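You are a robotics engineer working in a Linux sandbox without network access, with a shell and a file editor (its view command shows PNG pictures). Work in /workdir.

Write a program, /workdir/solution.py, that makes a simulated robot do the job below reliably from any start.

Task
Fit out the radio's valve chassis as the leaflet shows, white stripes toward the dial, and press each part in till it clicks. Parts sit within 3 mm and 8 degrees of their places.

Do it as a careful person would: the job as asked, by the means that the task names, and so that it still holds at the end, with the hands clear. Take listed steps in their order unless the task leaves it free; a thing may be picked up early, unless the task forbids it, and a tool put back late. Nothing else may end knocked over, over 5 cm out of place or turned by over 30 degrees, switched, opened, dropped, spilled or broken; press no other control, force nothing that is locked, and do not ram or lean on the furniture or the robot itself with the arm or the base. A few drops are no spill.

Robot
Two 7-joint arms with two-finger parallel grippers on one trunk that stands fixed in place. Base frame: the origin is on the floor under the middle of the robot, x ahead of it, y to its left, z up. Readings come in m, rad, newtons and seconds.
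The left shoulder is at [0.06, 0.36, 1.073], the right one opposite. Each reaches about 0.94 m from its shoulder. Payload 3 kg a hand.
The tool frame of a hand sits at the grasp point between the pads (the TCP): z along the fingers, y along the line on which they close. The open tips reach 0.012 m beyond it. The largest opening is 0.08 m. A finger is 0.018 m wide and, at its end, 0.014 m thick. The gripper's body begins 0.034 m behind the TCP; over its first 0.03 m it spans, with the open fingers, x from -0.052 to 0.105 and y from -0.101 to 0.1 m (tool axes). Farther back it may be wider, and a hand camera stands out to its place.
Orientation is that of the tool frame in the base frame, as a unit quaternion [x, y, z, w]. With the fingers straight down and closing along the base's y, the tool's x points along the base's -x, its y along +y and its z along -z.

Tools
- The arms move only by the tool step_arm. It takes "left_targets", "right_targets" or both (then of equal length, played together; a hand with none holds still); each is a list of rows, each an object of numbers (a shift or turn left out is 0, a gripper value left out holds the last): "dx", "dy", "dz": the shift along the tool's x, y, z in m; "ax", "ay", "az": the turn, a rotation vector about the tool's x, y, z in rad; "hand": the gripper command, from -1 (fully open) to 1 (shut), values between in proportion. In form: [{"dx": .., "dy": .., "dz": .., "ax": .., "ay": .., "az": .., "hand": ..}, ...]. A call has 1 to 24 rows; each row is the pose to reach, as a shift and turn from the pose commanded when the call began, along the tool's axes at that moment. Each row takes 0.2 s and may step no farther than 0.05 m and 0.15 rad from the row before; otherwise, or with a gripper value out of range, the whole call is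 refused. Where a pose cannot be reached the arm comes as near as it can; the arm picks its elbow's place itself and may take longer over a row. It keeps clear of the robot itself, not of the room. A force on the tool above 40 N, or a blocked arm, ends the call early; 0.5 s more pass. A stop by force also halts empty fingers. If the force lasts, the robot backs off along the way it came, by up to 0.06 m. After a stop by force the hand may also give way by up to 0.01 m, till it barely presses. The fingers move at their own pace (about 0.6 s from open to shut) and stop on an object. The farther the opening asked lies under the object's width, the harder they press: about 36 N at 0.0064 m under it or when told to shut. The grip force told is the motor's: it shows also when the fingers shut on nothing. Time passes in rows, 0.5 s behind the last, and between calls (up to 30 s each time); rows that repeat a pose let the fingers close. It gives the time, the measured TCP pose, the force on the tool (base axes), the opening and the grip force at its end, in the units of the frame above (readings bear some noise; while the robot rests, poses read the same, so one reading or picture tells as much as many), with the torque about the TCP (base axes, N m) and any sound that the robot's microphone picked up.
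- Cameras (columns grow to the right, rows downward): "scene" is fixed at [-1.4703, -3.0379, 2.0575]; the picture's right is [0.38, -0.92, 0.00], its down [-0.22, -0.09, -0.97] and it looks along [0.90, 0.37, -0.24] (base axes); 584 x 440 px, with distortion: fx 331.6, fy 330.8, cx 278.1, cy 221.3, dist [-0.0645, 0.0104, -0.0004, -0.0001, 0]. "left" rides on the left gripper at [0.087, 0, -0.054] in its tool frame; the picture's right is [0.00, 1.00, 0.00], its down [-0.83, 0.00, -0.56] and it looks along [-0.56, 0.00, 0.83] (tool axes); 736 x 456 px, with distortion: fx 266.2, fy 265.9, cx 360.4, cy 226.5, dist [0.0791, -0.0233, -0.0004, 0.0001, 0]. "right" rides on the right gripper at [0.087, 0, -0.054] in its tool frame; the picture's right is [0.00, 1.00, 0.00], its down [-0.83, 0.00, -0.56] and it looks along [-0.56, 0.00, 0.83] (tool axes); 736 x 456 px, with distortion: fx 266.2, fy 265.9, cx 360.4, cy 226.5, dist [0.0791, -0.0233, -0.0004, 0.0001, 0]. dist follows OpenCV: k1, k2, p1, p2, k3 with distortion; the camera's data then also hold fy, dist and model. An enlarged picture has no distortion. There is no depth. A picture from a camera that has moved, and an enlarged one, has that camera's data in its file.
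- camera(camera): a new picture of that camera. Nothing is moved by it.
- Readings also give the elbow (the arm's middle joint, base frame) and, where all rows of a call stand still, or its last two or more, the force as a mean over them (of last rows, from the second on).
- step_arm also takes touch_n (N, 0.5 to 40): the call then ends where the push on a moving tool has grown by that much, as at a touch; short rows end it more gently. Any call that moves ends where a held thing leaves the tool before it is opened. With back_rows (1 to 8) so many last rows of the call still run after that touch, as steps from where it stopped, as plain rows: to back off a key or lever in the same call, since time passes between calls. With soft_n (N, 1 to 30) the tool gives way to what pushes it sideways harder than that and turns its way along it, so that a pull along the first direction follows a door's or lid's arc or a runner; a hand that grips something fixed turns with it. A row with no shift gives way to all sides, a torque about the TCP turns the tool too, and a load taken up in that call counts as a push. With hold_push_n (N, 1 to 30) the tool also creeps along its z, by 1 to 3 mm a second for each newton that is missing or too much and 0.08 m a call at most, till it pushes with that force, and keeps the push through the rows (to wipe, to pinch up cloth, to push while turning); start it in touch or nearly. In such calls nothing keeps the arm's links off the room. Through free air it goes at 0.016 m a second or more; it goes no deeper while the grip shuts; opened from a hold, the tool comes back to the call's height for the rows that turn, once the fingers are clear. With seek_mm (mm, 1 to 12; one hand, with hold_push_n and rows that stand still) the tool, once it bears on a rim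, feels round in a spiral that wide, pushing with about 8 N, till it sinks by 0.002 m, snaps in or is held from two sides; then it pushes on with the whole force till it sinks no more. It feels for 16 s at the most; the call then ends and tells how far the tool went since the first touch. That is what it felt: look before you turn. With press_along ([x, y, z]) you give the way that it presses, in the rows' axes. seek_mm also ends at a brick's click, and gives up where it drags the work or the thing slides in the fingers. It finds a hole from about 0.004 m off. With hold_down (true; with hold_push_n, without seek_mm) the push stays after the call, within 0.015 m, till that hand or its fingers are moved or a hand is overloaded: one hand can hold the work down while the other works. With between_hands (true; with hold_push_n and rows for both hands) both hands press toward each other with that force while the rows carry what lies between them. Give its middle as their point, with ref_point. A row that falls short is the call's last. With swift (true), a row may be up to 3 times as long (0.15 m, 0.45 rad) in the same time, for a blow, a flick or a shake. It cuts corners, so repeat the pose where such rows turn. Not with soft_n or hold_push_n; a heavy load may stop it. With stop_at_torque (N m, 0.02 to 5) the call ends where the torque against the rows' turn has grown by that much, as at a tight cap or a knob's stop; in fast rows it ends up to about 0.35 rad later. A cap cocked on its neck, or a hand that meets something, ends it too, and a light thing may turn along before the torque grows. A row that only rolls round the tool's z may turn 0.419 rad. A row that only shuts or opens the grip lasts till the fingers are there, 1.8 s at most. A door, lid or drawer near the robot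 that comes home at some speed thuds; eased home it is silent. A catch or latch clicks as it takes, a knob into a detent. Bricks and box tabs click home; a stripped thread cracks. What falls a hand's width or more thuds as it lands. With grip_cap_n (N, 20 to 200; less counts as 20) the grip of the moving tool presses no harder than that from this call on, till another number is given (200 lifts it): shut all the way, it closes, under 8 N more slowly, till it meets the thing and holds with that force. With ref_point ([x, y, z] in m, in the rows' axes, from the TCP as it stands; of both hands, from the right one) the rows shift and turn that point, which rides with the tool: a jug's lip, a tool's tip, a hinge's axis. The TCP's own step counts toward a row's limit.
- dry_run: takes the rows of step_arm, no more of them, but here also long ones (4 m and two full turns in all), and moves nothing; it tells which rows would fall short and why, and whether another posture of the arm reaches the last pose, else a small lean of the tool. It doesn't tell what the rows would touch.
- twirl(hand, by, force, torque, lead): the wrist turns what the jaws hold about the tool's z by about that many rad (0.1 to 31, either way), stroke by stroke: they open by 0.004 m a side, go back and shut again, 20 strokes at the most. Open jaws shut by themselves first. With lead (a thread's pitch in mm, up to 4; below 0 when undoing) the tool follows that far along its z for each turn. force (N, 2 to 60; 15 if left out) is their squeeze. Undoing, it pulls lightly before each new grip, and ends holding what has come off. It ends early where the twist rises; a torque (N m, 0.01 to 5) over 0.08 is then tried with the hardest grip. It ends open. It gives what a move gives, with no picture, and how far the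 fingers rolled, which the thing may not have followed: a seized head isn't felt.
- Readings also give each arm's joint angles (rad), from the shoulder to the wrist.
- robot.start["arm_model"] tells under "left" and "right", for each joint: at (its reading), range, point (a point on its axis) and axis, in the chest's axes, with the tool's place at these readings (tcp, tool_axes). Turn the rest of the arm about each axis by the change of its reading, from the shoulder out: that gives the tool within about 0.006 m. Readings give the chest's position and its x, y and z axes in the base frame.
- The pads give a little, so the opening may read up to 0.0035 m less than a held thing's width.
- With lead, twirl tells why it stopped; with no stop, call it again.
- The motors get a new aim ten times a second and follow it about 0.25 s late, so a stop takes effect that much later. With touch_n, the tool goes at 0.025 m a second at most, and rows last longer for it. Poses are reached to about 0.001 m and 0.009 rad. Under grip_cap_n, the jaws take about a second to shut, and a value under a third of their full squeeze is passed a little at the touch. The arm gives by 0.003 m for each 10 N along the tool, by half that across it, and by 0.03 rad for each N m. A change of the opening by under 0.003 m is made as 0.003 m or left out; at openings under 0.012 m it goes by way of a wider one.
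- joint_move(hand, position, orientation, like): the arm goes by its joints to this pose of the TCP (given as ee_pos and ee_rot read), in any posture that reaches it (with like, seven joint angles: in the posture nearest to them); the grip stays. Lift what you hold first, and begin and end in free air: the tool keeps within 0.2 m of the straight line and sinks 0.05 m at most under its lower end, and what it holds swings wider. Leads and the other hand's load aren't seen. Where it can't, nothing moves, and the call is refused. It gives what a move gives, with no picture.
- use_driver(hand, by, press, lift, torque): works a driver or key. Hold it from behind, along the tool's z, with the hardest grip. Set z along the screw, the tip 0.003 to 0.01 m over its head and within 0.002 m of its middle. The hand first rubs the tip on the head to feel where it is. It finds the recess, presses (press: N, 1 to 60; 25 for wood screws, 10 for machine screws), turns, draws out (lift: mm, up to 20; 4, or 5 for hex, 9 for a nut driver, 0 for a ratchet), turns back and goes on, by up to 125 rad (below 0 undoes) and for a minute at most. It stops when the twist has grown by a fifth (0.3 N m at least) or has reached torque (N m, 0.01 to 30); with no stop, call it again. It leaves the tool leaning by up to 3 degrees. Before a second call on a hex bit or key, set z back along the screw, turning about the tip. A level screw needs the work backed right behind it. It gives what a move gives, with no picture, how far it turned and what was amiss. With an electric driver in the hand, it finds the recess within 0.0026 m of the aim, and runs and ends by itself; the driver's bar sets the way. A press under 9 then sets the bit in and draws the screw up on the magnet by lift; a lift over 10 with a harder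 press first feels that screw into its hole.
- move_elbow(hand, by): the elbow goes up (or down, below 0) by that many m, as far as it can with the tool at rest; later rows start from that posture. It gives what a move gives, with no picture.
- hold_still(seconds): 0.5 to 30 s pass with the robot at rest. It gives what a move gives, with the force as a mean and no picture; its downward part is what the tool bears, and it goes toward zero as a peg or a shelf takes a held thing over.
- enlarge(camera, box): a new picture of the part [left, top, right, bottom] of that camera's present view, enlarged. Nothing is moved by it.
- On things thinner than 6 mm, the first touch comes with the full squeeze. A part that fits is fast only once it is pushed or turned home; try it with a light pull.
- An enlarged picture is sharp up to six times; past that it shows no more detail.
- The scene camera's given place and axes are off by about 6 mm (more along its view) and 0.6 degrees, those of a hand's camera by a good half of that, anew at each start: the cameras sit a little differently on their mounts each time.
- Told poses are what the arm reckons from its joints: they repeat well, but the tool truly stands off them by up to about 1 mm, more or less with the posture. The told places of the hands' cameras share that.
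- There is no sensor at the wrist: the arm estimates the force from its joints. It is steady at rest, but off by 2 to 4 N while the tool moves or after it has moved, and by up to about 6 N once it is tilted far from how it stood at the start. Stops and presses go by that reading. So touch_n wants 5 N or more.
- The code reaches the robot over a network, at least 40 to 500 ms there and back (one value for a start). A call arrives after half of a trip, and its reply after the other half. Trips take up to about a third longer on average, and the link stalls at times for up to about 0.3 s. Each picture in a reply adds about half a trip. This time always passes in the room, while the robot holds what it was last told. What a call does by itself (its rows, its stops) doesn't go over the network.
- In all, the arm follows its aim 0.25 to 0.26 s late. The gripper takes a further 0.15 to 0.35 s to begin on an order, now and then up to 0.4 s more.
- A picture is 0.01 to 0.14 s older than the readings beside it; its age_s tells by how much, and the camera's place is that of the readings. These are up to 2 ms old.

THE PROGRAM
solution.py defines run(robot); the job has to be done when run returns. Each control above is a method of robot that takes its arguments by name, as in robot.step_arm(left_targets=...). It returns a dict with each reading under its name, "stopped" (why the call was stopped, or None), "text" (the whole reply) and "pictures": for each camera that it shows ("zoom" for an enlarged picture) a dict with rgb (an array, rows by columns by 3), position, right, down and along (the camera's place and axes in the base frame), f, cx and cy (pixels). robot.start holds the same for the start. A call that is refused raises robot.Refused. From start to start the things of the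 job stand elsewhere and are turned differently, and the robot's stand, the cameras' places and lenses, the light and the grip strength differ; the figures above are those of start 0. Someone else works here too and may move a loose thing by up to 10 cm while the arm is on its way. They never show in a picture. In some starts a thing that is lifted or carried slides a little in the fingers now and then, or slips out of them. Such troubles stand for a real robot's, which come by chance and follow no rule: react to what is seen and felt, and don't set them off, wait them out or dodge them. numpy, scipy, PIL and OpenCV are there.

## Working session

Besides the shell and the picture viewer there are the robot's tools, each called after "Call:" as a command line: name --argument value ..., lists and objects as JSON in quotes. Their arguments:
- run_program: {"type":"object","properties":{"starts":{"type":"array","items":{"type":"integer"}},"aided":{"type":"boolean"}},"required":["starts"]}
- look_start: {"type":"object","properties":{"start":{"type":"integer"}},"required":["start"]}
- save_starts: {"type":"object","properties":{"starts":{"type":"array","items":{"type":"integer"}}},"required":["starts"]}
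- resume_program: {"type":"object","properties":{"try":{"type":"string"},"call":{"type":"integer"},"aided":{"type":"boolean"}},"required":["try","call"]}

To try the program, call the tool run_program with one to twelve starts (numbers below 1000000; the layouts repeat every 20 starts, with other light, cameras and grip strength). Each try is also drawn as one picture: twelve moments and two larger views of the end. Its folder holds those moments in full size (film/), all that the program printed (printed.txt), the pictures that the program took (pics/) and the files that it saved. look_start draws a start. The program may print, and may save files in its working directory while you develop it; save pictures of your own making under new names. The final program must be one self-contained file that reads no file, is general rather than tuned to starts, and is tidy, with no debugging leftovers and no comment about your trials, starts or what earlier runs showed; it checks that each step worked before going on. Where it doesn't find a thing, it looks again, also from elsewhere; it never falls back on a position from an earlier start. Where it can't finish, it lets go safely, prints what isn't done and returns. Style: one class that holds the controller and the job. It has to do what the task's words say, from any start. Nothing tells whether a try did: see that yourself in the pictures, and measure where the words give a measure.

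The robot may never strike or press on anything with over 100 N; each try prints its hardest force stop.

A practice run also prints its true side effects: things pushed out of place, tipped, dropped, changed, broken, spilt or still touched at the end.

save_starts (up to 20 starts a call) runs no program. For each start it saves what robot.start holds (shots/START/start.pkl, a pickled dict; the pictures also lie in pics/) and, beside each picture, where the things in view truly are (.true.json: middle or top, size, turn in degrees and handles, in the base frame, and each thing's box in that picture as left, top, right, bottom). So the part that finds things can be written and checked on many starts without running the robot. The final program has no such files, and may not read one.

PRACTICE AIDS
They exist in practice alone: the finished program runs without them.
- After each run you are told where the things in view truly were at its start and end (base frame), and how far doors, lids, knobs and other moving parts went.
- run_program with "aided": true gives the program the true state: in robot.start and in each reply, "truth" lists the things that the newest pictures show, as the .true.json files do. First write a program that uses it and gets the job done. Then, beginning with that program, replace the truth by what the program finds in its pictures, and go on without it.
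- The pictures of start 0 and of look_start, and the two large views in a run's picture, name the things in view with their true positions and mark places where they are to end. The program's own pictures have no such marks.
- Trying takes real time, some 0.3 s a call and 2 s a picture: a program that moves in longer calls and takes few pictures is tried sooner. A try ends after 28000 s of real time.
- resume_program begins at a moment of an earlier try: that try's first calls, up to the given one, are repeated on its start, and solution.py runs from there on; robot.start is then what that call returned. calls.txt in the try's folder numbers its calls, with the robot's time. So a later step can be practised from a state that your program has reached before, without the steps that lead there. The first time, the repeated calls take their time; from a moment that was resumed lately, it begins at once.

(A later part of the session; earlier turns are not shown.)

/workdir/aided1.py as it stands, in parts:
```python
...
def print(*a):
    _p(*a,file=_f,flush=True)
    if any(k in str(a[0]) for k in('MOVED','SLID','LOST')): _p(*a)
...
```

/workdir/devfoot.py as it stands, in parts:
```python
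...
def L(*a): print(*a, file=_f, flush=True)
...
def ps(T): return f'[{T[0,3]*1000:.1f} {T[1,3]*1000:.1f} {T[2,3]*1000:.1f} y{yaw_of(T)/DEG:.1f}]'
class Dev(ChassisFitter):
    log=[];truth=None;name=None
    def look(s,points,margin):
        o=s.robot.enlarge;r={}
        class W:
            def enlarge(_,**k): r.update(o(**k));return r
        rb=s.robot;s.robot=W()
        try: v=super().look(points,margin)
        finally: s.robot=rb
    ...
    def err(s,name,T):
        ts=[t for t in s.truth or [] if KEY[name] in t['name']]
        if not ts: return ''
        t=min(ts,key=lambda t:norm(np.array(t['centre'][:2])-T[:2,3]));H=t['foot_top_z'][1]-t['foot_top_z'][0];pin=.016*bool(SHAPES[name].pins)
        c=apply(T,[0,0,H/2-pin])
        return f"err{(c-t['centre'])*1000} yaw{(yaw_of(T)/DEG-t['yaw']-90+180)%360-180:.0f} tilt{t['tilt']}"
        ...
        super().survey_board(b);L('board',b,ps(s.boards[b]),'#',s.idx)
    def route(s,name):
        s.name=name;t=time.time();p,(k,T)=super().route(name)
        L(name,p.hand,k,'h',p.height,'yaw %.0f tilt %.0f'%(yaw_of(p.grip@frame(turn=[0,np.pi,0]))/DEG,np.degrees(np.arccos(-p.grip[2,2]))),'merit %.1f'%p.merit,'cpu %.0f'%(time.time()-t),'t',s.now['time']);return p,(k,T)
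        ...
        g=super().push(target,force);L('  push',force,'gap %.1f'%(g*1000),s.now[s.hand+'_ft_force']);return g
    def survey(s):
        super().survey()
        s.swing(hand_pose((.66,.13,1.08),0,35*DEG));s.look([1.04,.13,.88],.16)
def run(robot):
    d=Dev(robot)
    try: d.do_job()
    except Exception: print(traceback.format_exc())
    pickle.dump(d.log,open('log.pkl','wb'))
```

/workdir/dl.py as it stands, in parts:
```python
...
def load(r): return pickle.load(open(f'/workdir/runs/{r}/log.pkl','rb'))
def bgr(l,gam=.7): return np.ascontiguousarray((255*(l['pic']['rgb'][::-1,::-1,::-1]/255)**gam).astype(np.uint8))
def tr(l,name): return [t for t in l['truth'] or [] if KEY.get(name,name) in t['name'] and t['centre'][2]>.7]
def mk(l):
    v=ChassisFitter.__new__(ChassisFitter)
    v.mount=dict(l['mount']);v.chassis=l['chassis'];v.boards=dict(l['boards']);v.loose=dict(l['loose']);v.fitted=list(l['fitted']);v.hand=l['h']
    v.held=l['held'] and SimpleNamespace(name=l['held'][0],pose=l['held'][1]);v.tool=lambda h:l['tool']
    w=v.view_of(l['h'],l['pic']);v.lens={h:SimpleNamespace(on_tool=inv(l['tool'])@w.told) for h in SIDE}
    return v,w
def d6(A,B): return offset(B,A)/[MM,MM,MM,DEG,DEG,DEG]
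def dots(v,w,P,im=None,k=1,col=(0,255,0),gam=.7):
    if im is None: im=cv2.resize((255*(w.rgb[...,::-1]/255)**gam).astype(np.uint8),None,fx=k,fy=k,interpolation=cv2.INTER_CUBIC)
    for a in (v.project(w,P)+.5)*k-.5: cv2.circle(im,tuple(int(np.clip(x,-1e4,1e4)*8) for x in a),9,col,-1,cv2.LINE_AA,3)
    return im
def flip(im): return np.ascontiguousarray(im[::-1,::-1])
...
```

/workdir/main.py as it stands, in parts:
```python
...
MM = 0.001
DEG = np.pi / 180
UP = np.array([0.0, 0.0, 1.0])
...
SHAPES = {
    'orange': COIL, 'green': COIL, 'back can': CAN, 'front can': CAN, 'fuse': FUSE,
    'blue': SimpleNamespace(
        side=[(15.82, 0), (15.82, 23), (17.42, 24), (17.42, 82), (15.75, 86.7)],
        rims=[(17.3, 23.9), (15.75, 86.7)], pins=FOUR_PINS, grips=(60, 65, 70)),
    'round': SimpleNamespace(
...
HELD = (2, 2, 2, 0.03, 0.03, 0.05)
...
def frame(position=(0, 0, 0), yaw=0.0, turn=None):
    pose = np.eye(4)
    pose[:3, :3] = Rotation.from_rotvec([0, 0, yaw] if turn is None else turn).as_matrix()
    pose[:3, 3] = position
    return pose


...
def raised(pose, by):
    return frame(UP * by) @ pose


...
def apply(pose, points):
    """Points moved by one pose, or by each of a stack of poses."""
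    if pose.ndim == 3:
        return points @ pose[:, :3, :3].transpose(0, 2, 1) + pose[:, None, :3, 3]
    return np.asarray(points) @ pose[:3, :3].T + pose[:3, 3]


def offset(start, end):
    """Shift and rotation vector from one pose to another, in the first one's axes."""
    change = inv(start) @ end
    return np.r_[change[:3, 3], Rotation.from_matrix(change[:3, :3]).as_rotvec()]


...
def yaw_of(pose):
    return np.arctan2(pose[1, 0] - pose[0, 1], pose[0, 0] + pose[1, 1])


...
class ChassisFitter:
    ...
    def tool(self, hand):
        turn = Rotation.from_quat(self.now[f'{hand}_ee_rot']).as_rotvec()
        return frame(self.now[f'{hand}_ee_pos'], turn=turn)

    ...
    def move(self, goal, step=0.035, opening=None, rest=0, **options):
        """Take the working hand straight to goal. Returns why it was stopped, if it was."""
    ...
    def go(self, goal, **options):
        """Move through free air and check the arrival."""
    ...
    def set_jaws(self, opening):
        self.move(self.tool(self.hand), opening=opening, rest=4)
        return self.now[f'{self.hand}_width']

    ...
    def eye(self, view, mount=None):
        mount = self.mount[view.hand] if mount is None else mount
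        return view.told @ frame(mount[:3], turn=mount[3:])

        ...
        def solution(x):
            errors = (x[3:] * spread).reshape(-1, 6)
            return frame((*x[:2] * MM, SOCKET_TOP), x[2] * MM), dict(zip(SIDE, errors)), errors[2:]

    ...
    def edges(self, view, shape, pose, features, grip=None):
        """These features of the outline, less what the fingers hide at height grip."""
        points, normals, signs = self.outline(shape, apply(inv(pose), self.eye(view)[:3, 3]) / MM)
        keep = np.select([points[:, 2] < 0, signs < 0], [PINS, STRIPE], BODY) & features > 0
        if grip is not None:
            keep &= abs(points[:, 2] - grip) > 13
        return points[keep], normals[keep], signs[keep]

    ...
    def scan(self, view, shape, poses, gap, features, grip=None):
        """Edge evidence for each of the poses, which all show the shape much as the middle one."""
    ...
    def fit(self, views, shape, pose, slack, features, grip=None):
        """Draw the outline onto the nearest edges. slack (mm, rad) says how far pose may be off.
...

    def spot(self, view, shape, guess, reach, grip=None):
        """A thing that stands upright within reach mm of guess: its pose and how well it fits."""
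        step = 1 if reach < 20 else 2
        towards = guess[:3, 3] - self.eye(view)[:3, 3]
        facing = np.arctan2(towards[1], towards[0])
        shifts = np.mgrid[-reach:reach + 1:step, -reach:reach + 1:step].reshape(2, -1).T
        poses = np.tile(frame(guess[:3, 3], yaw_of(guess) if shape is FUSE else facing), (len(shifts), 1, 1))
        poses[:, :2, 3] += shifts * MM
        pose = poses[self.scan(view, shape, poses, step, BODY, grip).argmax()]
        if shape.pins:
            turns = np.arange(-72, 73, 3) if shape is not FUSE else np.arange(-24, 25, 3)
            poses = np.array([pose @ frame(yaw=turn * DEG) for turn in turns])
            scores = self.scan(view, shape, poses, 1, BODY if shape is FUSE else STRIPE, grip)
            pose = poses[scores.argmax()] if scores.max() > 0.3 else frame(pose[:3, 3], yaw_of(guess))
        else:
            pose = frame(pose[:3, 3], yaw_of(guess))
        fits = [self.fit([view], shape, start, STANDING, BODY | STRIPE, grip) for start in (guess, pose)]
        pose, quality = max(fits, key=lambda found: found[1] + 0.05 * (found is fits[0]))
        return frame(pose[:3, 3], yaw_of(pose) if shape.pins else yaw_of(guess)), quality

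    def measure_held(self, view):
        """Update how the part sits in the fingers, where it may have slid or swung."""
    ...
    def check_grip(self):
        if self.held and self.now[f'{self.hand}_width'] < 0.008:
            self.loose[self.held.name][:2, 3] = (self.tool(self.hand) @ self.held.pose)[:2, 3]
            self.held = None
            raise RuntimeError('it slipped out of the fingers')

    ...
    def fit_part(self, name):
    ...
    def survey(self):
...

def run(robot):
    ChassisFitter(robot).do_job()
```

```bash
cd /workdir && python - <<'E'
s=open('devfoot.py').read()
a=s.index("    def route(s,name):");b=s.index("    def spot(s")
s=s[:a]+'''    def fit_part(s,name):
        s.name=name;super().fit_part(name)
    def route(s,name):
        t=time.time();p=super().route(name)
        L(name,'None' if p is None else '%s %s h%d y%d t%d m%.0f'%(p.hand,p.kind,round(p.grip[2,3]*1000),round(yaw_of(p.grip@frame(turn=[0,np.pi,0]))/DEG),round(np.degrees(np.arccos(-p.grip[2,2]))),p.merit),'cpu %.0f'%(time.time()-t),'t',s.now['time']);return p
    def search_part(s,name):
        t=time.time();r=super().search_part(name);T=s.loose[name]
        L('  SEARCH',name,r,ps(T),'axis',T[:3,2]*10,s.err(name,T),'#',s.idx,'cpu %.0f'%(time.time()-t));return r
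    def lift(s):
        if s.held.name in s.drops:
            name=s.held.name;s.drops.remove(name);rng=s.rng;can='can' in name
            T=s.tool(s.hand);h=rng.uniform(.035,.06)
            s.go(raised(T,.025),step=.008);s.go(raised(T,h),step=.02);T=s.tool(s.hand)
            s.move(frame(T[:3,3]+[-.02 if can else rng.uniform(0,.02),rng.uniform(-.012,.012),0])@frame(turn=[rng.uniform(-.25,.25),-.45 if can else rng.uniform(0,.4),0])@frame(-T[:3,3])@T,touch_n=6)
            s.move(s.tool(s.hand),opening=s.now[s.hand+'_width']+.012,rest=6);s.move(raised(s.tool(s.hand),.08));s.set_jaws(0);L('  DROPPED',name);s.check_grip()
        super().lift()
'''+s[b:]
a=s.index("    def survey(s):");b=s.index("def run(robot)")
s=s[:a]+s[b:]
s=s.replace("    d=Dev(robot)\n","    d=Dev(robot);d.rng=np.random.default_rng(int(np.asarray(robot.start['pictures']['left']['rgb']).sum()));d.drops=[str(d.rng.choice(g)) for g in DROPS]\n")
s=s.replace("class Dev(","_print=print\ndef print(*a,**k):\n    _print(*a,**k)\n    if 'file' not in k: L('!!',*a)\nclass Dev(")
open('devfoot.py','w').write(s)
E
cat > mkdev.sh <<'E'
cd /workdir; (cat main.py; echo "DROPS=${1:-[]}"; cat devfoot.py) > solution.py; python -m py_compile solution.py
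E
sh mkdev.sh
```

```text
(no output)
```

Call:
run_program --starts '[11,16,17,25,34,6]' --aided true

```text
start 11: the program ran to its end; ended at 883 s after 435 calls; force stops 0; side effects: none; picture: runs/017_start11/film.png
truly, at the start (base frame, m): valve chassis middle [0.782, 0.129, 0.79], turned -86.0 degrees; gold radio valve middle [0.72, 0.38, 0.805], turned -103.0 degrees; red radio valve middle [0.693, 0.509, 0.8], turned -58.0 degrees; grey radio valve middle [0.706, 0.444, 0.808], turned -68.0 degrees; tall clear radio valve middle [0.765, 0.524, 0.818], turned -48.0 degrees; round clear radio valve middle [0.778, 0.459, 0.806], turned -93.0 degrees; green coil middle [0.687, -0.285, 0.797], turned -61.0 degrees; orange coil middle [0.678, -0.153, 0.797], turned -106.0 degrees; blue capacitor middle [0.751, -0.148, 0.806], turned -71.0 degrees; white fuse plug middle [0.683, -0.219, 0.78], turned -86.0 degrees; screening can middle [0.826, -0.168, 0.798], turned -86.0 degrees; screening can middle [0.832, -0.248, 0.798], turned -86.0 degrees; coil board middle [0.755, -0.214, 0.756], turned -86.0 degrees; valve board middle [0.778, 0.459, 0.756], turned -78.0 degrees
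truly, at the end (base frame, m): valve chassis middle [0.782, 0.129, 0.79], turned -86.0 degrees; gold radio valve middle [0.741, 0.194, 0.837], turned -86.0 degrees; red radio valve middle [0.746, 0.126, 0.832], turned -87.0 degrees; grey radio valve middle [0.751, 0.058, 0.84], turned -86.0 degrees; tall clear radio valve middle [0.825, 0.2, 0.85], turned -86.0 degrees; round clear radio valve middle [0.83, 0.132, 0.838], turned -85.0 degrees; orange coil middle [0.82, 0.268, 0.829], turned -87.0 degrees; blue capacitor middle [0.835, 0.064, 0.838], turned -87.0 degrees; white fuse plug middle [0.756, -0.009, 0.812], turned -86.0 degrees; screening can middle [0.82, 0.268, 0.831], turned -80.0 degrees; screening can middle [0.736, 0.262, 0.831], turned -81.0 degrees; valve board middle [0.778, 0.459, 0.756], turned -78.0 degrees; coil board middle [0.755, -0.214, 0.756], turned -86.0 degrees
back can: it slipped out of the fingers
front can: the hand did not get there (stopped in row 2 (right hand): the force on the tool changed by as much as was asked; the commanded pose now lies on the row's line, as far along as the tool got)
All parts are fitted.

start 16: the program ran to its end; ended at 665 s after 368 calls; force stops 0; side effects: none; picture: runs/017_start16/film.png
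truly, at the start (base frame, m): valve chassis middle [0.778, 0.104, 0.79], turned -93.0 degrees; gold radio valve middle [0.651, 0.378, 0.805], turned -101.0 degrees; red radio valve middle [0.619, 0.507, 0.8], turned -56.0 degrees; grey radio valve middle [0.635, 0.442, 0.808], turned -66.0 degrees; tall clear radio valve middle [0.69, 0.524, 0.818], turned -46.0 degrees; round clear radio valve middle [0.706, 0.46, 0.806], turned -91.0 degrees; green coil middle [0.685, -0.271, 0.797], turned -70.0 degrees; orange coil middle [0.696, -0.139, 0.797], turned -115.0 degrees; blue capacitor middle [0.769, -0.146, 0.806], turned -80.0 degrees; white fuse plug middle [0.691, -0.205, 0.78], turned -95.0 degrees; screening can middle [0.841, -0.178, 0.798], turned -95.0 degrees; screening can middle [0.834, -0.257, 0.798], turned -95.0 degrees; coil board middle [0.764, -0.211, 0.756], turned -95.0 degrees; valve board middle [0.706, 0.46, 0.756], turned -76.0 degrees
truly, at the end (base frame, m): valve chassis middle [0.778, 0.104, 0.79], turned -93.0 degrees; gold radio valve middle [0.746, 0.174, 0.837], turned -94.0 degrees; red radio valve middle [0.742, 0.106, 0.832], turned -93.0 degrees; grey radio valve middle [0.738, 0.038, 0.84], turned -93.0 degrees; tall clear radio valve middle [0.83, 0.169, 0.85], turned -93.0 degrees; round clear radio valve middle [0.826, 0.101, 0.838], turned -93.0 degrees; green coil middle [0.75, 0.242, 0.829], turned -94.0 degrees; orange coil middle [0.834, 0.237, 0.829], turned -93.0 degrees; blue capacitor middle [0.822, 0.033, 0.838], turned -93.0 degrees; white fuse plug middle [0.734, -0.029, 0.812], turned -93.0 degrees; screening can middle [0.834, 0.237, 0.831], turned -94.0 degrees; screening can middle [0.75, 0.242, 0.831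], turned -95.0 degrees; valve board middle [0.706, 0.46, 0.756], turned -76.0 degrees; coil board middle [0.764, -0.211, 0.756], turned -95.0 degrees
All parts are fitted.

start 17: the program ran to its end; ended at 731 s after 374 calls; force stops 0; side effects: none; picture: runs/017_start17/film.png
truly, at the start (base frame, m): valve chassis middle [0.765, 0.115, 0.79], turned -100.0 degrees; gold radio valve middle [0.68, 0.38, 0.805], turned -100.0 degrees; red radio valve middle [0.645, 0.507, 0.8], turned -55.0 degrees; grey radio valve middle [0.663, 0.444, 0.808], turned -65.0 degrees; tall clear radio valve middle [0.715, 0.527, 0.818], turned -45.0 degrees; round clear radio valve middle [0.733, 0.463, 0.806], turned -90.0 degrees; green coil middle [0.683, -0.27, 0.797], turned -67.0 degrees; orange coil middle [0.689, -0.138, 0.797], turned -112.0 degrees; blue capacitor middle [0.762, -0.141, 0.806], turned -77.0 degrees; white fuse plug middle [0.686, -0.204, 0.78], turned -92.0 degrees; screening can middle [0.834, -0.17, 0.798], turned -92.0 degrees; screening can middle [0.831, -0.25, 0.798], turned -92.0 degrees; coil board middle [0.759, -0.207, 0.756], turned -92.0 degrees; valve board middle [0.733, 0.463, 0.756], turned -75.0 degrees
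truly, at the end (base frame, m): valve chassis middle [0.765, 0.115, 0.79], turned -100.0 degrees; gold radio valve middle [0.741, 0.188, 0.837], turned -100.0 degrees; red radio valve middle [0.729, 0.121, 0.832], turned -100.0 degrees; grey radio valve middle [0.718, 0.054, 0.84], turned -100.0 degrees; tall clear radio valve middle [0.824, 0.173, 0.85], turned -99.0 degrees; round clear radio valve middle [0.812, 0.106, 0.838], turned -100.0 degrees; green coil middle [0.753, 0.255, 0.829], turned -100.0 degrees; orange coil middle [0.835, 0.24, 0.829], turned -100.0 degrees; blue capacitor middle [0.801, 0.039, 0.838], turned -100.0 degrees; white fuse plug middle [0.706, -0.013, 0.812], turned -100.0 degrees; screening can middle [0.835, 0.24, 0.831], turned -100.0 degrees; screening can middle [0.753, 0.255, 0.831], turned -100.0 degrees; valve board middle [0.733, 0.463, 0.756], turned -75.0 degrees; coil board middle [0.759, -0.207, 0.756], turned -92.0 degrees
All parts are fitted.

start 25: the program ran to its end; ended at 604 s after 351 calls; force stops 0; side effects: none; picture: runs/017_start25/film.png
truly, at the start (base frame, m): valve chassis middle [0.778, 0.126, 0.79], turned -93.0 degrees; gold radio valve middle [0.698, 0.37, 0.805], turned -115.0 degrees; red radio valve middle [0.699, 0.502, 0.8], turned -70.0 degrees; grey radio valve middle [0.699, 0.436, 0.808], turned -80.0 degrees; tall clear radio valve middle [0.772, 0.501, 0.818], turned -60.0 degrees; round clear radio valve middle [0.772, 0.435, 0.806], turned -105.0 degrees; green coil middle [0.667, -0.262, 0.797], turned -66.0 degrees; orange coil middle [0.669, -0.13, 0.797], turned -111.0 degrees; blue capacitor middle [0.742, -0.131, 0.806], turned -76.0 degrees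; white fuse plug middle [0.668, -0.196, 0.78], turned -91.0 degrees; screening can middle [0.815, -0.158, 0.798], turned -91.0 degrees; screening can middle [0.814, -0.238, 0.798], turned -91.0 degrees; coil board middle [0.741, -0.197, 0.756], turned -91.0 degrees; valve board middle [0.772, 0.435, 0.756], turned -90.0 degrees
truly, at the end (base frame, m): valve chassis middle [0.778, 0.126, 0.79], turned -93.0 degrees; gold radio valve middle [0.745, 0.196, 0.837], turned -93.0 degrees; red radio valve middle [0.742, 0.128, 0.832], turned -92.0 degrees; grey radio valve middle [0.739, 0.06, 0.84], turned -93.0 degrees; tall clear radio valve middle [0.829, 0.192, 0.85], turned -93.0 degrees; round clear radio valve middle [0.826, 0.124, 0.838], turned -93.0 degrees; green coil middle [0.748, 0.264, 0.829], turned -92.0 degrees; orange coil middle [0.832, 0.26, 0.829], turned -93.0 degrees; blue capacitor middle [0.823, 0.056, 0.838], turned -92.0 degrees; white fuse plug middle [0.735, -0.008, 0.812], turned -93.0 degrees; screening can middle [0.832, 0.26, 0.831], turned -93.0 degrees; screening can middle [0.748, 0.264, 0.831], turned -94.0 degrees; valve board middle [0.772, 0.435, 0.756], turned -90.0 degrees; coil board middle [0.741, -0.197, 0.756], turned -91.0 degrees
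All parts are fitted.

start 34: the program ran to its end; ended at 682 s after 374 calls; force stops 0; side effects: none; picture: runs/017_start34/film.png
truly, at the start (base frame, m): valve chassis middle [0.793, 0.116, 0.79], turned -88.0 degrees; gold radio valve middle [0.714, 0.383, 0.805], turned -105.0 degrees; red radio valve middle [0.692, 0.513, 0.8], turned -60.0 degrees; grey radio valve middle [0.703, 0.448, 0.808], turned -70.0 degrees; tall clear radio valve middle [0.764, 0.525, 0.818], turned -50.0 degrees; round clear radio valve middle [0.775, 0.46, 0.806], turned -95.0 degrees; green coil middle [0.696, -0.287, 0.797], turned -56.0 degrees; orange coil middle [0.676, -0.156, 0.797], turned -101.0 degrees; blue capacitor middle [0.748, -0.145, 0.806], turned -66.0 degrees; white fuse plug middle [0.686, -0.221, 0.78], turned -81.0 degrees; screening can middle [0.825, -0.159, 0.798], turned -81.0 degrees; screening can middle [0.837, -0.238, 0.798], turned -81.0 degrees; coil board middle [0.758, -0.21, 0.756], turned -81.0 degrees; valve board middle [0.775, 0.46, 0.756], turned -80.0 degrees
truly, at the end (base frame, m): valve chassis middle [0.793, 0.116, 0.79], turned -88.0 degrees; gold radio valve middle [0.754, 0.183, 0.837], turned -88.0 degrees; red radio valve middle [0.757, 0.115, 0.832], turned -88.0 degrees; grey radio valve middle [0.76, 0.047, 0.84], turned -88.0 degrees; tall clear radio valve middle [0.838, 0.186, 0.85], turned -87.0 degrees; round clear radio valve middle [0.841, 0.118, 0.838], turned -87.0 degrees; orange coil middle [0.836, 0.254, 0.829], turned -88.0 degrees; blue capacitor middle [0.844, 0.05, 0.838], turned -88.0 degrees; white fuse plug middle [0.762, -0.021, 0.812], turned -88.0 degrees; screening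 can middle [0.836, 0.254, 0.831], turned -88.0 degrees; screening can middle [0.752, 0.251, 0.831], turned -88.0 degrees; valve board middle [0.775, 0.46, 0.756], turned -80.0 degrees; coil board middle [0.758, -0.21, 0.756], turned -81.0 degrees
All parts are fitted.

start 6: the program ran to its end; ended at 702 s after 339 calls; force stops 0; side effects: none; picture: runs/017_start6/film.png
truly, at the start (base frame, m): valve chassis middle [0.776, 0.115, 0.79], turned -89.0 degrees; gold radio valve middle [0.679, 0.383, 0.805], turned -121.0 degrees; red radio valve middle [0.692, 0.514, 0.8], turned -76.0 degrees; grey radio valve middle [0.686, 0.448, 0.808], turned -86.0 degrees; tall clear radio valve middle [0.765, 0.507, 0.818], turned -66.0 degrees; round clear radio valve middle [0.758, 0.441, 0.806], turned -111.0 degrees; green coil middle [0.667, -0.27, 0.797], turned -70.0 degrees; orange coil middle [0.678, -0.138, 0.797], turned -115.0 degrees; blue capacitor middle [0.751, -0.144, 0.806], turned -80.0 degrees; white fuse plug middle [0.673, -0.204, 0.78], turned -95.0 degrees; screening can middle [0.822, -0.177, 0.798], turned -95.0 degrees; screening can middle [0.816, -0.256, 0.798], turned -95.0 degrees; coil board middle [0.745, -0.21, 0.756], turned -95.0 degrees; valve board middle [0.758, 0.441, 0.756], turned -96.0 degrees
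truly, at the end (base frame, m): valve chassis middle [0.776, 0.115, 0.79], turned -89.0 degrees; gold radio valve middle [0.739, 0.182, 0.837], turned -89.0 degrees; red radio valve middle [0.74, 0.114, 0.832], turned -89.0 degrees; grey radio valve middle [0.741, 0.046, 0.84], turned -89.0 degrees; tall clear radio valve middle [0.823, 0.183, 0.85], turned -89.0 degrees; round clear radio valve middle [0.824, 0.115, 0.838], turned -89.0 degrees; green coil middle [0.738, 0.25, 0.829], turned -88.0 degrees; orange coil middle [0.822, 0.251, 0.829], turned -89.0 degrees; blue capacitor middle [0.825, 0.047, 0.838], turned -89.0 degrees; white fuse plug middle [0.742, -0.022, 0.812], turned -89.0 degrees; screening can middle [0.822, 0.251, 0.831], turned -89.0 degrees; screening can middle [0.738, 0.25, 0.831], turned -90.0 degrees; valve board middle [0.758, 0.441, 0.756], turned -96.0 degrees; coil board middle [0.745, -0.21, 0.756], turned -95.0 degrees
All parts are fitted.
```

```bash
cd /workdir; cut -c1-190 runs/017_start11/dev.txt | sed -n 1,140p
```

```text
cal right [-4.2  3.4 -6.4 -3.9 -0.2 -3. ] [787.9 128.6 804.0 y3.9] n 3
board coils [756.1 -214.9 752.0 y4.0] # 4
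cal left [-0.7 -3.5  5.2 -8.6 -1.9 -7. ] [788.0 128.6 804.0 y3.9] n 8
board valves [780.0 458.7 752.0 y12.0] # 9
orange left seat h45 y0 t30 m18 cpu 1 t 45.2
  spot#10  [-1.7  0.5 -0.1] q0.91 err[-0.8 -0.2 -0. ] yaw-0 tilt0
  spot#11  [ 0.3 -0.1 -0. ] q0.95 err[-0.5 -0.4 -0. ] yaw-0 tilt0
  held#12 [ 0.4  1.  -0.3  0.1  0.8  0.5] q0.96 err[ 0.3 -0.  -0.2] yaw0 tilt0 w 0.0289
  chassis [-0.1  0.5 -0.1 -0.1]
  push 6 gap 1.5 [1.1, 0.1, 0.7]
   > heard: snap t 89.4
  push 22 gap 0.1 [1.0, -0.1, 0.2]
  spot#13  [ 0.7 -0.1 -0.7] q0.92 err[ 1.2 -0.4 -0.1] yaw-1 tilt0
green right pocket h45 y0 t30 m17 cpu 1 t 95.7
  spot#14  [-1.2  1.6 -0.2] q0.87 err[-0.9  0.  -0. ] yaw-0 tilt0
  spot#15  [ 0.8 -0.1  0.3] q0.89 err[-0.2  0.3 -0. ] yaw0 tilt0
  held#16 [ 1.   0.4 -0.7  0.   0.  -0.5] q0.93 err[ 1.   0.4 -0.3] yaw-0 tilt0 w 0.0289
  spot#16 pocket [-1.5  1.4  0. ] q0.70 
  push 6 gap -0.6 [0.9, -1.5, 1.0]
  spot#17  [-1.3  0.5  0.9] q0.89 err[-0.8  0.2 -0. ] yaw-0 tilt0
green left seat h45 y0 t30 m18 cpu 0 t 142.7
  spot#18  [ 0.3 -0.1 -0.1] q0.95 err[-0.5  0.  -0. ] yaw-0 tilt0
  spot#19  [-0.4 -0.2 -0.2] q0.93 err[-0.9 -0.1 -0. ] yaw-0 tilt0
  held#20 [ 0.6  0.3  0.4  0.2 -1.9  0.1] q0.94 err[-0.1 -0.2  0. ] yaw-0 tilt0 w 0.0289
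  chassis [-0.  -0.5  0.   0.1]
  held#21 [-0.2  0.1 -0.1 -0.   0.7 -0.1] q0.92 err[-0.1  0.   0.7] yaw-0 tilt2 w 0.0289
  chassis [ 0.1  0.2  0.  -0. ]
  push 6 gap 2.2 [1.3, -0.1, 0.0]
   > heard: snap t 189.3
  push 22 gap 0.7 [-3.4, 0.3, 1.8]
  spot#22  [ 0.4 -0.2 -0.3] q0.92 err[ 1.2 -0.4 -0.1] yaw-0 tilt0
back can right pocket h69 y-50 t20 m16 cpu 1 t 195.8
  spot#23  [-0.7  1.4 -0. ] q0.71 err[ 0.3 -0.5 -0. ] yaw0 tilt0
  spot#24  [ 0.1 -0.  -0. ] q0.87 err[ 0.3 -0.5 -0. ] yaw0 tilt0
   > stopped in row 4 (right hand): the held thing left the tool; the commanded pose is now the measured one t 220.8
!! back can: it slipped out of the fingers
  chassis [ 0.1 -0.1  0.   0.1]
board coils [756.1 -214.9 752.0 y4.0] # 26
  SEARCH back can True [828.2 -166.1 752.4 y0.0] axis [ 0.  0. 10.] err[-0.8 -0.1  0.4] yaw-8 tilt0 # 32 cpu 17
back can right pocket h69 y-50 t20 m15 cpu 1 t 257.1
  spot#33  [ 0.4 -0.   0. ] q0.68 err[-0.3 -0.1  0.4] yaw-8 tilt0
  spot#34  [-0.3  0.1  0. ] q0.53 err[-0.6 -0.   0.4] yaw-8 tilt0
  held#35 [  0.9  -0.2 -26.    0.1  -0.1   0. ] q0.84 err[-0.1 -0.7 -0.8] yaw-6 tilt0 w 0.0521
  spot#35 pocket [-1.5  1.4  0. ] q0.48 
  held#36 [ 0.3 -0.3 -0.2 -0.2 -0.1  0. ] q0.80 err[-0.  -0.5 -0.7] yaw-6 tilt0 w 0.0521
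  spot#36 pocket [ 0.5 -0.1  0. ] q0.74 
  push 6 gap -0.4 [-0.3, -1.1, 1.0]
  spot#37  [-0.8 -0.1  0. ] q0.62 err[ 0.1 -0.7 -0. ] yaw-6 tilt0
back can left seat h73 y-30 t30 m17 cpu 0 t 307.3
  spot#38  [-0.5  0.3  0. ] q0.72 err[-0.4 -0.3 -0. ] yaw-6 tilt0
  spot#39  [-0.1 -0.2  0. ] q0.84 err[-0.5 -0.6 -0. ] yaw-6 tilt0
  held#40 [ 0.2  0.4 -0.3 -0.   0.1 -0. ] q0.78 err[ 0.6  0.5 -0.4] yaw-6 tilt0 w 0.0528
  chassis [-0.   0.1 -0.5  0. ]
  held#41 [ 0.  -0.1 -0.3  0.1 -0.1  0. ] q0.81 err[0.4 0.1 0.4] yaw-6 tilt1 w 0.0528
  chassis [-0.2  0.2  0.2  0.1]
  push 6 gap 1.2 [1.1, -1.2, -0.2]
   > heard: snap t 353.6
  push 22 gap -0.3 [-3.4, -2.0, 1.0]
  spot#42  [0.1 0.1 0. ] q0.73 err[ 0.4 -0.2 -0.3] yaw-6 tilt0
front can right pocket h69 y0 t20 m16 cpu 1 t 359.9
  spot#43  [-1.   1.7 -0. ] q0.65 err[-0.4 -0.1 -0. ] yaw0 tilt0
!! front can: the hand did not get there (stopped in row 2 (right hand): the force on the tool changed by as much as was asked; the commanded pose now lies on the row's line, as far along as
  chassis [-0.6 -0.3  0.2 -0.1]
board coils [756.1 -214.9 752.0 y4.0] # 45
  SEARCH front can True [823.5 -190.9 752.6 y0.0] axis [ 0.  0. 10.] err[-0.5  0.1  0.6] yaw-5 tilt0 # 51 cpu 63
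front can right pocket h69 y0 t20 m16 cpu 1 t 438.5
  spot#52  [-0.   0.4  0. ] q0.55 err[-0.6  0.5  0.6] yaw-5 tilt0
  spot#53  [ 0.5 -0.1  0. ] q0.41 err[-0.1  0.4  0.6] yaw-5 tilt0
  held#54 [ 0.5  0.3 -1.  -0.3 -0.2 -0. ] q0.66 err[-0.7 -0.1 -0.8] yaw-5 tilt0 w 0.0534
  spot#54 pocket [-1.2  0.5  0. ] q0.54 
  push 6 gap -0.6 [0.3, -0.3, 1.3]
  spot#55  [-0.6  0.6  0. ] q0.76 err[-0.9  0.2 -0. ] yaw-5 tilt0
front can left seat h73 y0 t30 m18 cpu 0 t 483.6
  spot#56  [ 0.6 -0.4  0. ] q0.82 err[-0.4 -0.3 -0. ] yaw-5 tilt0
  spot#57  [-0.4  0.   0. ] q0.77 err[-0.8 -0.2 -0. ] yaw-5 tilt0
  held#58 [-0.1 -0.3 -0.2 -0.  -0.  -0. ] q0.79 err[-0.1 -0.4 -0.2] yaw-5 tilt0 w 0.0534
  chassis [-0.1 -0.  -0.5 -0. ]
  held#59 [-0.2  0.3  0.1 -0.   0.1 -0. ] q0.83 err[ 0.2  0.3 -0.2] yaw-5 tilt0 w 0.0534
  chassis [-0.3  0.1  0.2  0. ]
  push 6 gap 1.8 [1.7, -1.2, -0.5]
   > heard: snap t 530.5
  push 22 gap -0.1 [-0.6, -0.8, -1.9]
  spot#60  [ 0.2  0.1 -0. ] q0.74 err[ 0.8 -0.3 -0.3] yaw-5 tilt0
blue left seat h60 y-30 t40 m17 cpu 0 t 536.4
  spot#61  [-0.9  1.3 -0.3] q0.93 err[-0.8 -0.1 -0. ] yaw-0 tilt0
  spot#62  [-0.2  0.1  0.1] q0.93 err[-1.  -0.1 -0. ] yaw-0 tilt0
  held#63 [ 0.1 -0.  -0.3 -0.1  0.2 -0.7] q0.94 err[-0.4  0.1 -0.3] yaw-1 tilt0 w 0.0346
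  chassis [ 0.8  0.2 -0.2 -0.1]
  push 6 gap 8.3 [2.1, 0.2, -4.6]
   > heard: snap t 575.7
  push 22 gap 0.4 [1.2, -1.3, -0.9]
  spot#64  [ 1.  -0.5 -0.4] q0.90 err[ 0.9 -0.4  0. ] yaw0 tilt1
round left seat h60 y-40 t10 m15 cpu 0 t 581.7
  spot#65  [-2.   0.1 -0.3] q0.82 err[ 0.  -0.1 -0. ] yaw-0 tilt0
  spot#66  [-0.2  0.6 -0.2] q0.85 err[-0.1  0.5 -0. ] yaw-0 tilt0
  held#67 [ 2.7 -0.8  0.2  0.3 -2.5  1.2] q0.94 err[-0.6 -0.2  2.5] yaw-1 tilt3 w 0.0437
  chassis [-0.2  0.1  0.3  0.1]
  held#68 [-0.   0.3  0.1 -0.4 -0.4  0.4] q0.94 err[-0.4  0.1  0.8] yaw-1 tilt1 w 0.0437
  chassis [-0.4  0.3 -0.1  0. ]
  push 6 gap 2.3 [0.4, 0.2, -0.6]
   > heard: snap t 625.8
  push 22 gap 0.9 [-5.3, 1.5, 1.2]
  spot#69  [ 0.2 -0.3  0.6] q0.88 err[-0.  -0.1 -0.2] yaw-1 tilt0
tall left seat h92 y40 t30 m14 cpu 0 t 632.2
  spot#70  [-0.5  1.7  0.9] q0.79 err[-0.2  0.3  0. ] yaw1 tilt0
  spot#71  [-0.8 -0.3 -0.7] q0.84 err[-0.6 -0.5  0. ] yaw0 tilt0
  held#72 [ 0.2 -0.6  0.3 -0.4 -0.3 -0.3] q0.89 err[-0.  -0.9  1.2] yaw-0 tilt1 w 0.0355
  chassis [ 0.  -0.3  0.2 -0.2]
  push 6 gap 1.7 [2.1, -0.3, -0.3]
   > heard: snap t 673.5
  push 22 gap 0.9 [0.1, -0.6, -1.5]
  spot#73  [-0.4 -0.2 -0.2] q0.87 err[-0.1 -0.5 -0. ] yaw-0 tilt0
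fuse right seat h23 y0 t15 m16 cpu 0 t 679.1
  spot#74  [-1.   1.  -0.1] q0.78 err[-0.8 -0.1 -0. ] yaw-0 tilt0
  spot#75  [-0.6  0.1 -0. ] q0.80 err[-1.5 -0.  -0. ] yaw-0 tilt0
  held#76 [-0.2  0.4  0.1  0.1  2.1  0.1] q0.91 err[-0.9  0.3 -0.9] yaw-0 tilt0 w 0.034
  chassis [ 0.7 -0.2 -0.4  0.1]
  held#77 [ 0.  -0.1 -0.1  0.1  0.2  0. ] q0.90 err[-0.7 -0.3  0.6] yaw-0 tilt2 w 0.034
  chassis [-0.   0.1  0.4 -0. ]
  push 6 gap 11.3 [-0.6, 2.4, 0.9]
   > heard: snap t 721.8
  push 22 gap -0.2 [-1.8, 0.8, 2.3]
  spot#78  [ 0.1  0.2 -0. ] q0.88 err[-0.5 -0.1 -0. ] yaw-0 tilt0
grey left seat h75 y20 t30 m15 cpu 0 t 727.9
  spot#79  [-0.9  1.5 -0.6] q0.91 err[ 1.2  0.6 -0. ] yaw-1 tilt0
  spot#80  [-0.4 -0.2 -0.1] q0.90 err[ 0.9  0.3 -0. ] yaw-1 tilt0
  held#81 [-17.1  -6.5  -9.5  -4.    9.4  -4.4] q0.54 err[-11.   -7.2   9. ] yaw-5 tilt2 w 0.0277
  chassis [-0.1 -0.2  0.1 -0. ]
  held#82 [10.1  5.8 -2.3  3.3 -7.9  0.5] q0.56 err[-6.9 -5.6  8.3] yaw-5 tilt11 w 0.0277
  chassis [-0.1 -0.4 -0.  -0. ]
  held#83 [ 6.8  5.1 -4.9  2.9 -1.8  4.2] q0.91 err[-0.1 -0.2  1.4] yaw-0 tilt3 w 0.0277
  chassis [0.1 0.3 0.2 0. ]
  held#84 [ 0.1  0.2 -0.   0.1  0.3  0.2] q0.91 err[ 0.3 -0.4  0.8] yaw0 tilt0 w 0.0277
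  chassis [ 0.1 -0.2 -0.2  0. ]
  push 6 gap 1.7 [1.2, 0.0, 0.4]
   > heard: snap t 776.9
  push 22 gap 0.3 [-1.8, 0.0, -1.0]
  spot#85  [ 0.1 -0.1  0.1] q0.90 err[-0.  -0.1  0.1] yaw-0 tilt0
red left seat h45 y-30 t25 m17 cpu 0 t 782.8
  spot#86  [-1.   1.5 -0.9] q0.93 err[ 0.2 -0.1 -0. ] yaw-1 tilt0
```

View /workdir/runs/017_start11/film.png

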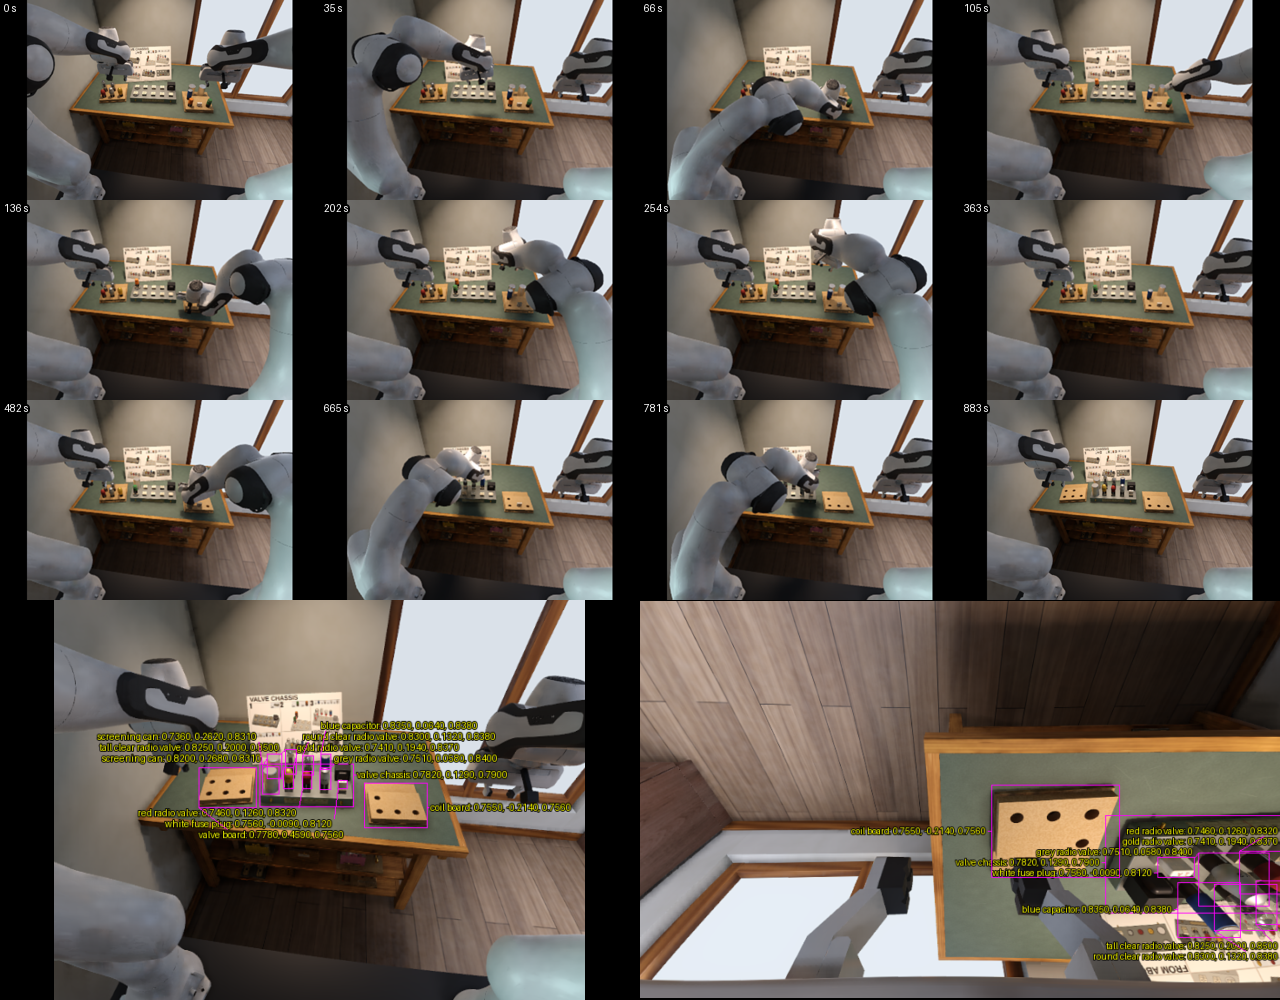

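```bash
cd /workdir && cat > t14.py <<'E'
from dl import *
L=load('017_start11');ims=[]
for i in (81,82,83):
    l=L[i];v,w=mk(l);sh=SHAPES['grey'];T0=l['tool']@v.held.pose
    v.measure_held(w);T=l['tool']@v.held.pose
    print(d6(T,T0),tr(l,'grey')[0]['centre'],apply(T0,[0,0,.028]))
    im=dots(v,w,apply(T0,v.edges(w,sh,T0,7)[0]*MM),col=(255,0,0));im=dots(v,w,apply(T,v.edges(w,sh,T,7)[0]*MM),im);ims.append(flip(im))
cv2.imwrite('v/a.png',np.vstack([np.hstack(ims[:2]),np.hstack([ims[2],bgr(L[81])])]))
E
python t14.py; cat mont.py; for s in 16 17 25 34 6; do echo == $s; grep -v 'heard: snap' runs/017_start$s/dev.txt | awk '/!!|SEARCH|>|None/ || /q0\.[0-5]/' | cut -c1-170; done
```

```text
[-17.1  -6.5  -9.5  -4.    9.4  -4.4] [0.751, 0.06, 0.863] [0.8 0.1 0.9]
[10.1  5.8 -2.3  3.3 -7.9  0.5] [0.762, 0.067, 0.875] [0.8 0.1 0.9]
[ 6.8  5.1 -4.9  2.9 -1.8  4.2] [0.756, 0.062, 0.878] [0.8 0.1 0.9]
import cv2, numpy as np, sys
def mont(ims, cols, size=None, labels=None):
    if size is None: size=(max(i.shape[1] for i in ims), max(i.shape[0] for i in ims))
    out=[]
    for k,i in enumerate(ims):
        s=min(size[0]/i.shape[1], size[1]/i.shape[0])
        j=cv2.resize(i,None,fx=s,fy=s,interpolation=cv2.INTER_AREA if s<1 else cv2.INTER_CUBIC)
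        c=np.zeros((size[1],size[0],3),np.uint8); j=j[:size[1],:size[0]]; c[:j.shape[0],:j.shape[1]]=j
        if labels: cv2.putText(c,str(labels[k]),(4,16),0,0.55,(0,255,255),1,cv2.LINE_AA)
        out.append(c)
    while len(out)%cols: out.append(np.zeros_like(out[0]))
    return np.vstack([np.hstack(out[r:r+cols]) for r in range(0,len(out),cols)])
== 16
  spot#20 pocket [0.  0.4 0. ] q0.47 
  spot#29 pocket [ 1.  -0.4  0. ] q0.46 
!! All parts are fitted.
== 17
  spot#33 pocket [ 1.  -0.5  0. ] q0.54 
!! All parts are fitted.
== 25
  spot#20 pocket [0.4 0.1 0. ] q0.59 
  spot#21 pocket [ 0.6 -0.1  0. ] q0.57 
  spot#22 pocket [-0.  -0.3  0. ] q0.58 
  held#27 [ 0.1 -0.1 -0.  -0.1  0.1  0. ] q0.58 err[-0.3 -0.6  0.4] yaw0 tilt0 w 0.0536
  held#28 [-0.   0.1  0.1  0.  -0.3  0. ] q0.57 err[ 0.  -0.2 -0.3] yaw0 tilt0 w 0.0536
  spot#29  [-0.1  0.1  0. ] q0.45 err[-0.1  0.   0.1] yaw0 tilt0
  spot#30  [-0.9 -2.4  0. ] q0.59 err[ 0.1 -0.4 -0. ] yaw1 tilt0
  spot#31  [ 0.  -0.1  0. ] q0.57 err[ 0.2 -0.5 -0. ] yaw1 tilt0
  spot#32 pocket [ 1.  -0.2  0. ] q0.58 
!! All parts are fitted.
== 34
  spot#24 pocket [-0.9  1.3  0. ] q0.58 
  spot#25 pocket [-0.2  0.1  0. ] q0.59 
  spot#34 pocket [-0.3  1.1  0. ] q0.58 
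!! All parts are fitted.
== 6
  spot#20 pocket [ 1.4 -0.5  0. ] q0.50 
  held#24 [ 0.3  0.2 -0.4  0.   0.1  0. ] q0.52 err[-0.2 -0.5  0.5] yaw1 tilt1 w 0.0537
  held#25 [ 0.  -0.2 -0.2  0.  -0.4  0. ] q0.52 err[-0.  -0.7 -0.5] yaw1 tilt0 w 0.0537
  spot#26  [ 0.7 -0.  -0. ] q0.57 err[-0.1  0.1  0.1] yaw-0 tilt0
  spot#29 pocket [ 2.  -0.8  0. ] q0.48 
!! All parts are fitted.
```

View /workdir/v/a.png

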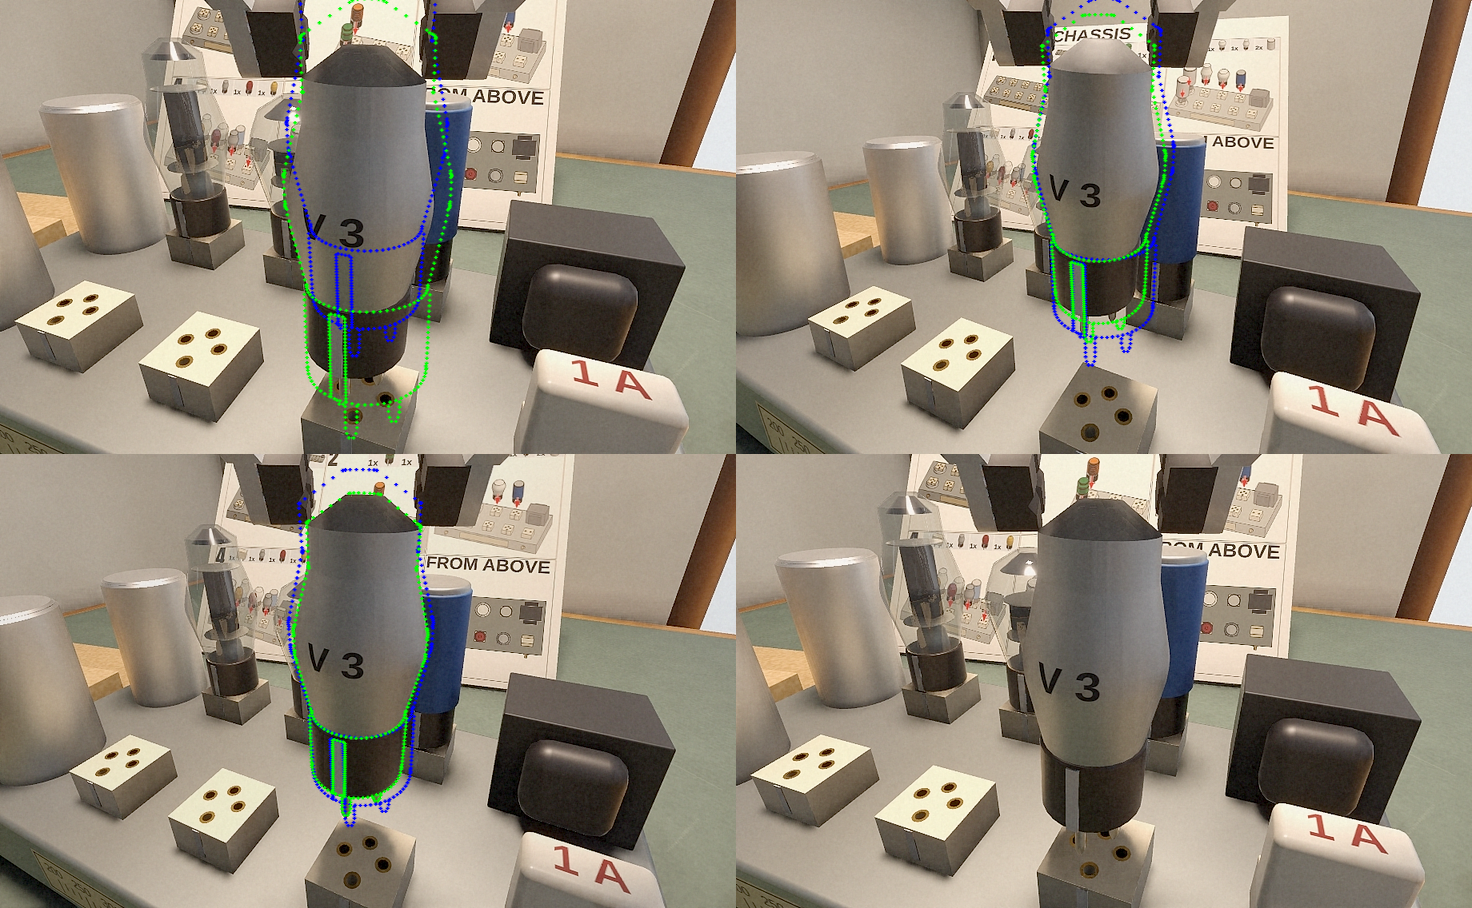

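```bash
cd /workdir && cat > t14.py <<'E'
from dl import *
L=load('017_start11');ims=[]
H0=L[81]['held'][1];H1=L[84]['held'][1]
print('rel in part frame',d6(H1,H0)); print('tool in part0',inv(H0)[:3,3]*1000,'in part1',inv(H1)[:3,3]*1000)
print('rel in tool', offset(np.eye(4),H1@inv(H0))/[MM,MM,MM,DEG,DEG,DEG])
l=L[81];v,w=mk(l);sh=SHAPES['grey'];tool=l['tool']
for gap in (1,1.5,2):
  par=[(slide,swing,shift) for slide in np.arange(-3, 28, 1.5) for swing in range(-14, 15, 2) for shift in (-3, 0, 3)]
  poses = np.array([tool @ frame(turn=[0, swing * DEG, 0]) @ frame((shift * MM, 0, 0)) @ H0 @ frame(-UP * slide * MM) for slide,swing,shift in par]+[tool@H1])
  poses[len(poses) // 2] = tool @ H0
  s=v.scan(w,sh,poses,gap,7,75)
  print(gap,'true',s[-1].round(3),[(par[i],round(s[i],3)) for i in np.argsort(-s[:-1])[:6]])
print(v.fit([w],sh,tool@H1,HELD,7,90)[1])
E
python t14.py | sed 's/np.float64//g'
```

```text
rel in part frame [ -0.1   2.9 -19.    1.9  -0.5   0.3]
tool in part0 [ 0.   0.6 74.8] in part1 [ 0.9  0.8 93.8]
rel in tool [10.   0.6 16.2 -1.6 -1.1  0.5]
1 true 0.623 [(((9.0), 12, 3), (0.33)), (((9.0), 14, 3), (0.329)), (((12.0), 14, 0), (0.325)), (((10.5), 10, 3), (0.325)), (((7.5), 14, 3), (0.323)), (((10.5), 8, 3), (0.322))]
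1.5 true 0.619 [(((1.5), 14, 3), (0.405)), (((3.0), 12, 3), (0.405)), (((1.5), 12, 3), (0.402)), (((0.0), 14, 3), (0.4)), (((4.5), 10, 3), (0.397)), (((7.5), 14, 3), (0.394))]
2 true 0.61 [(((16.5), -2, 3), (0.452)), (((18.0), 0, 0), (0.443)), (((19.5), -4, 3), (0.443)), (((15.0), -2, 3), (0.44)), (((13.5), 0, 3), (0.439)), (((18.0), -2, 3), (0.439))]
0.8935322269706566
```

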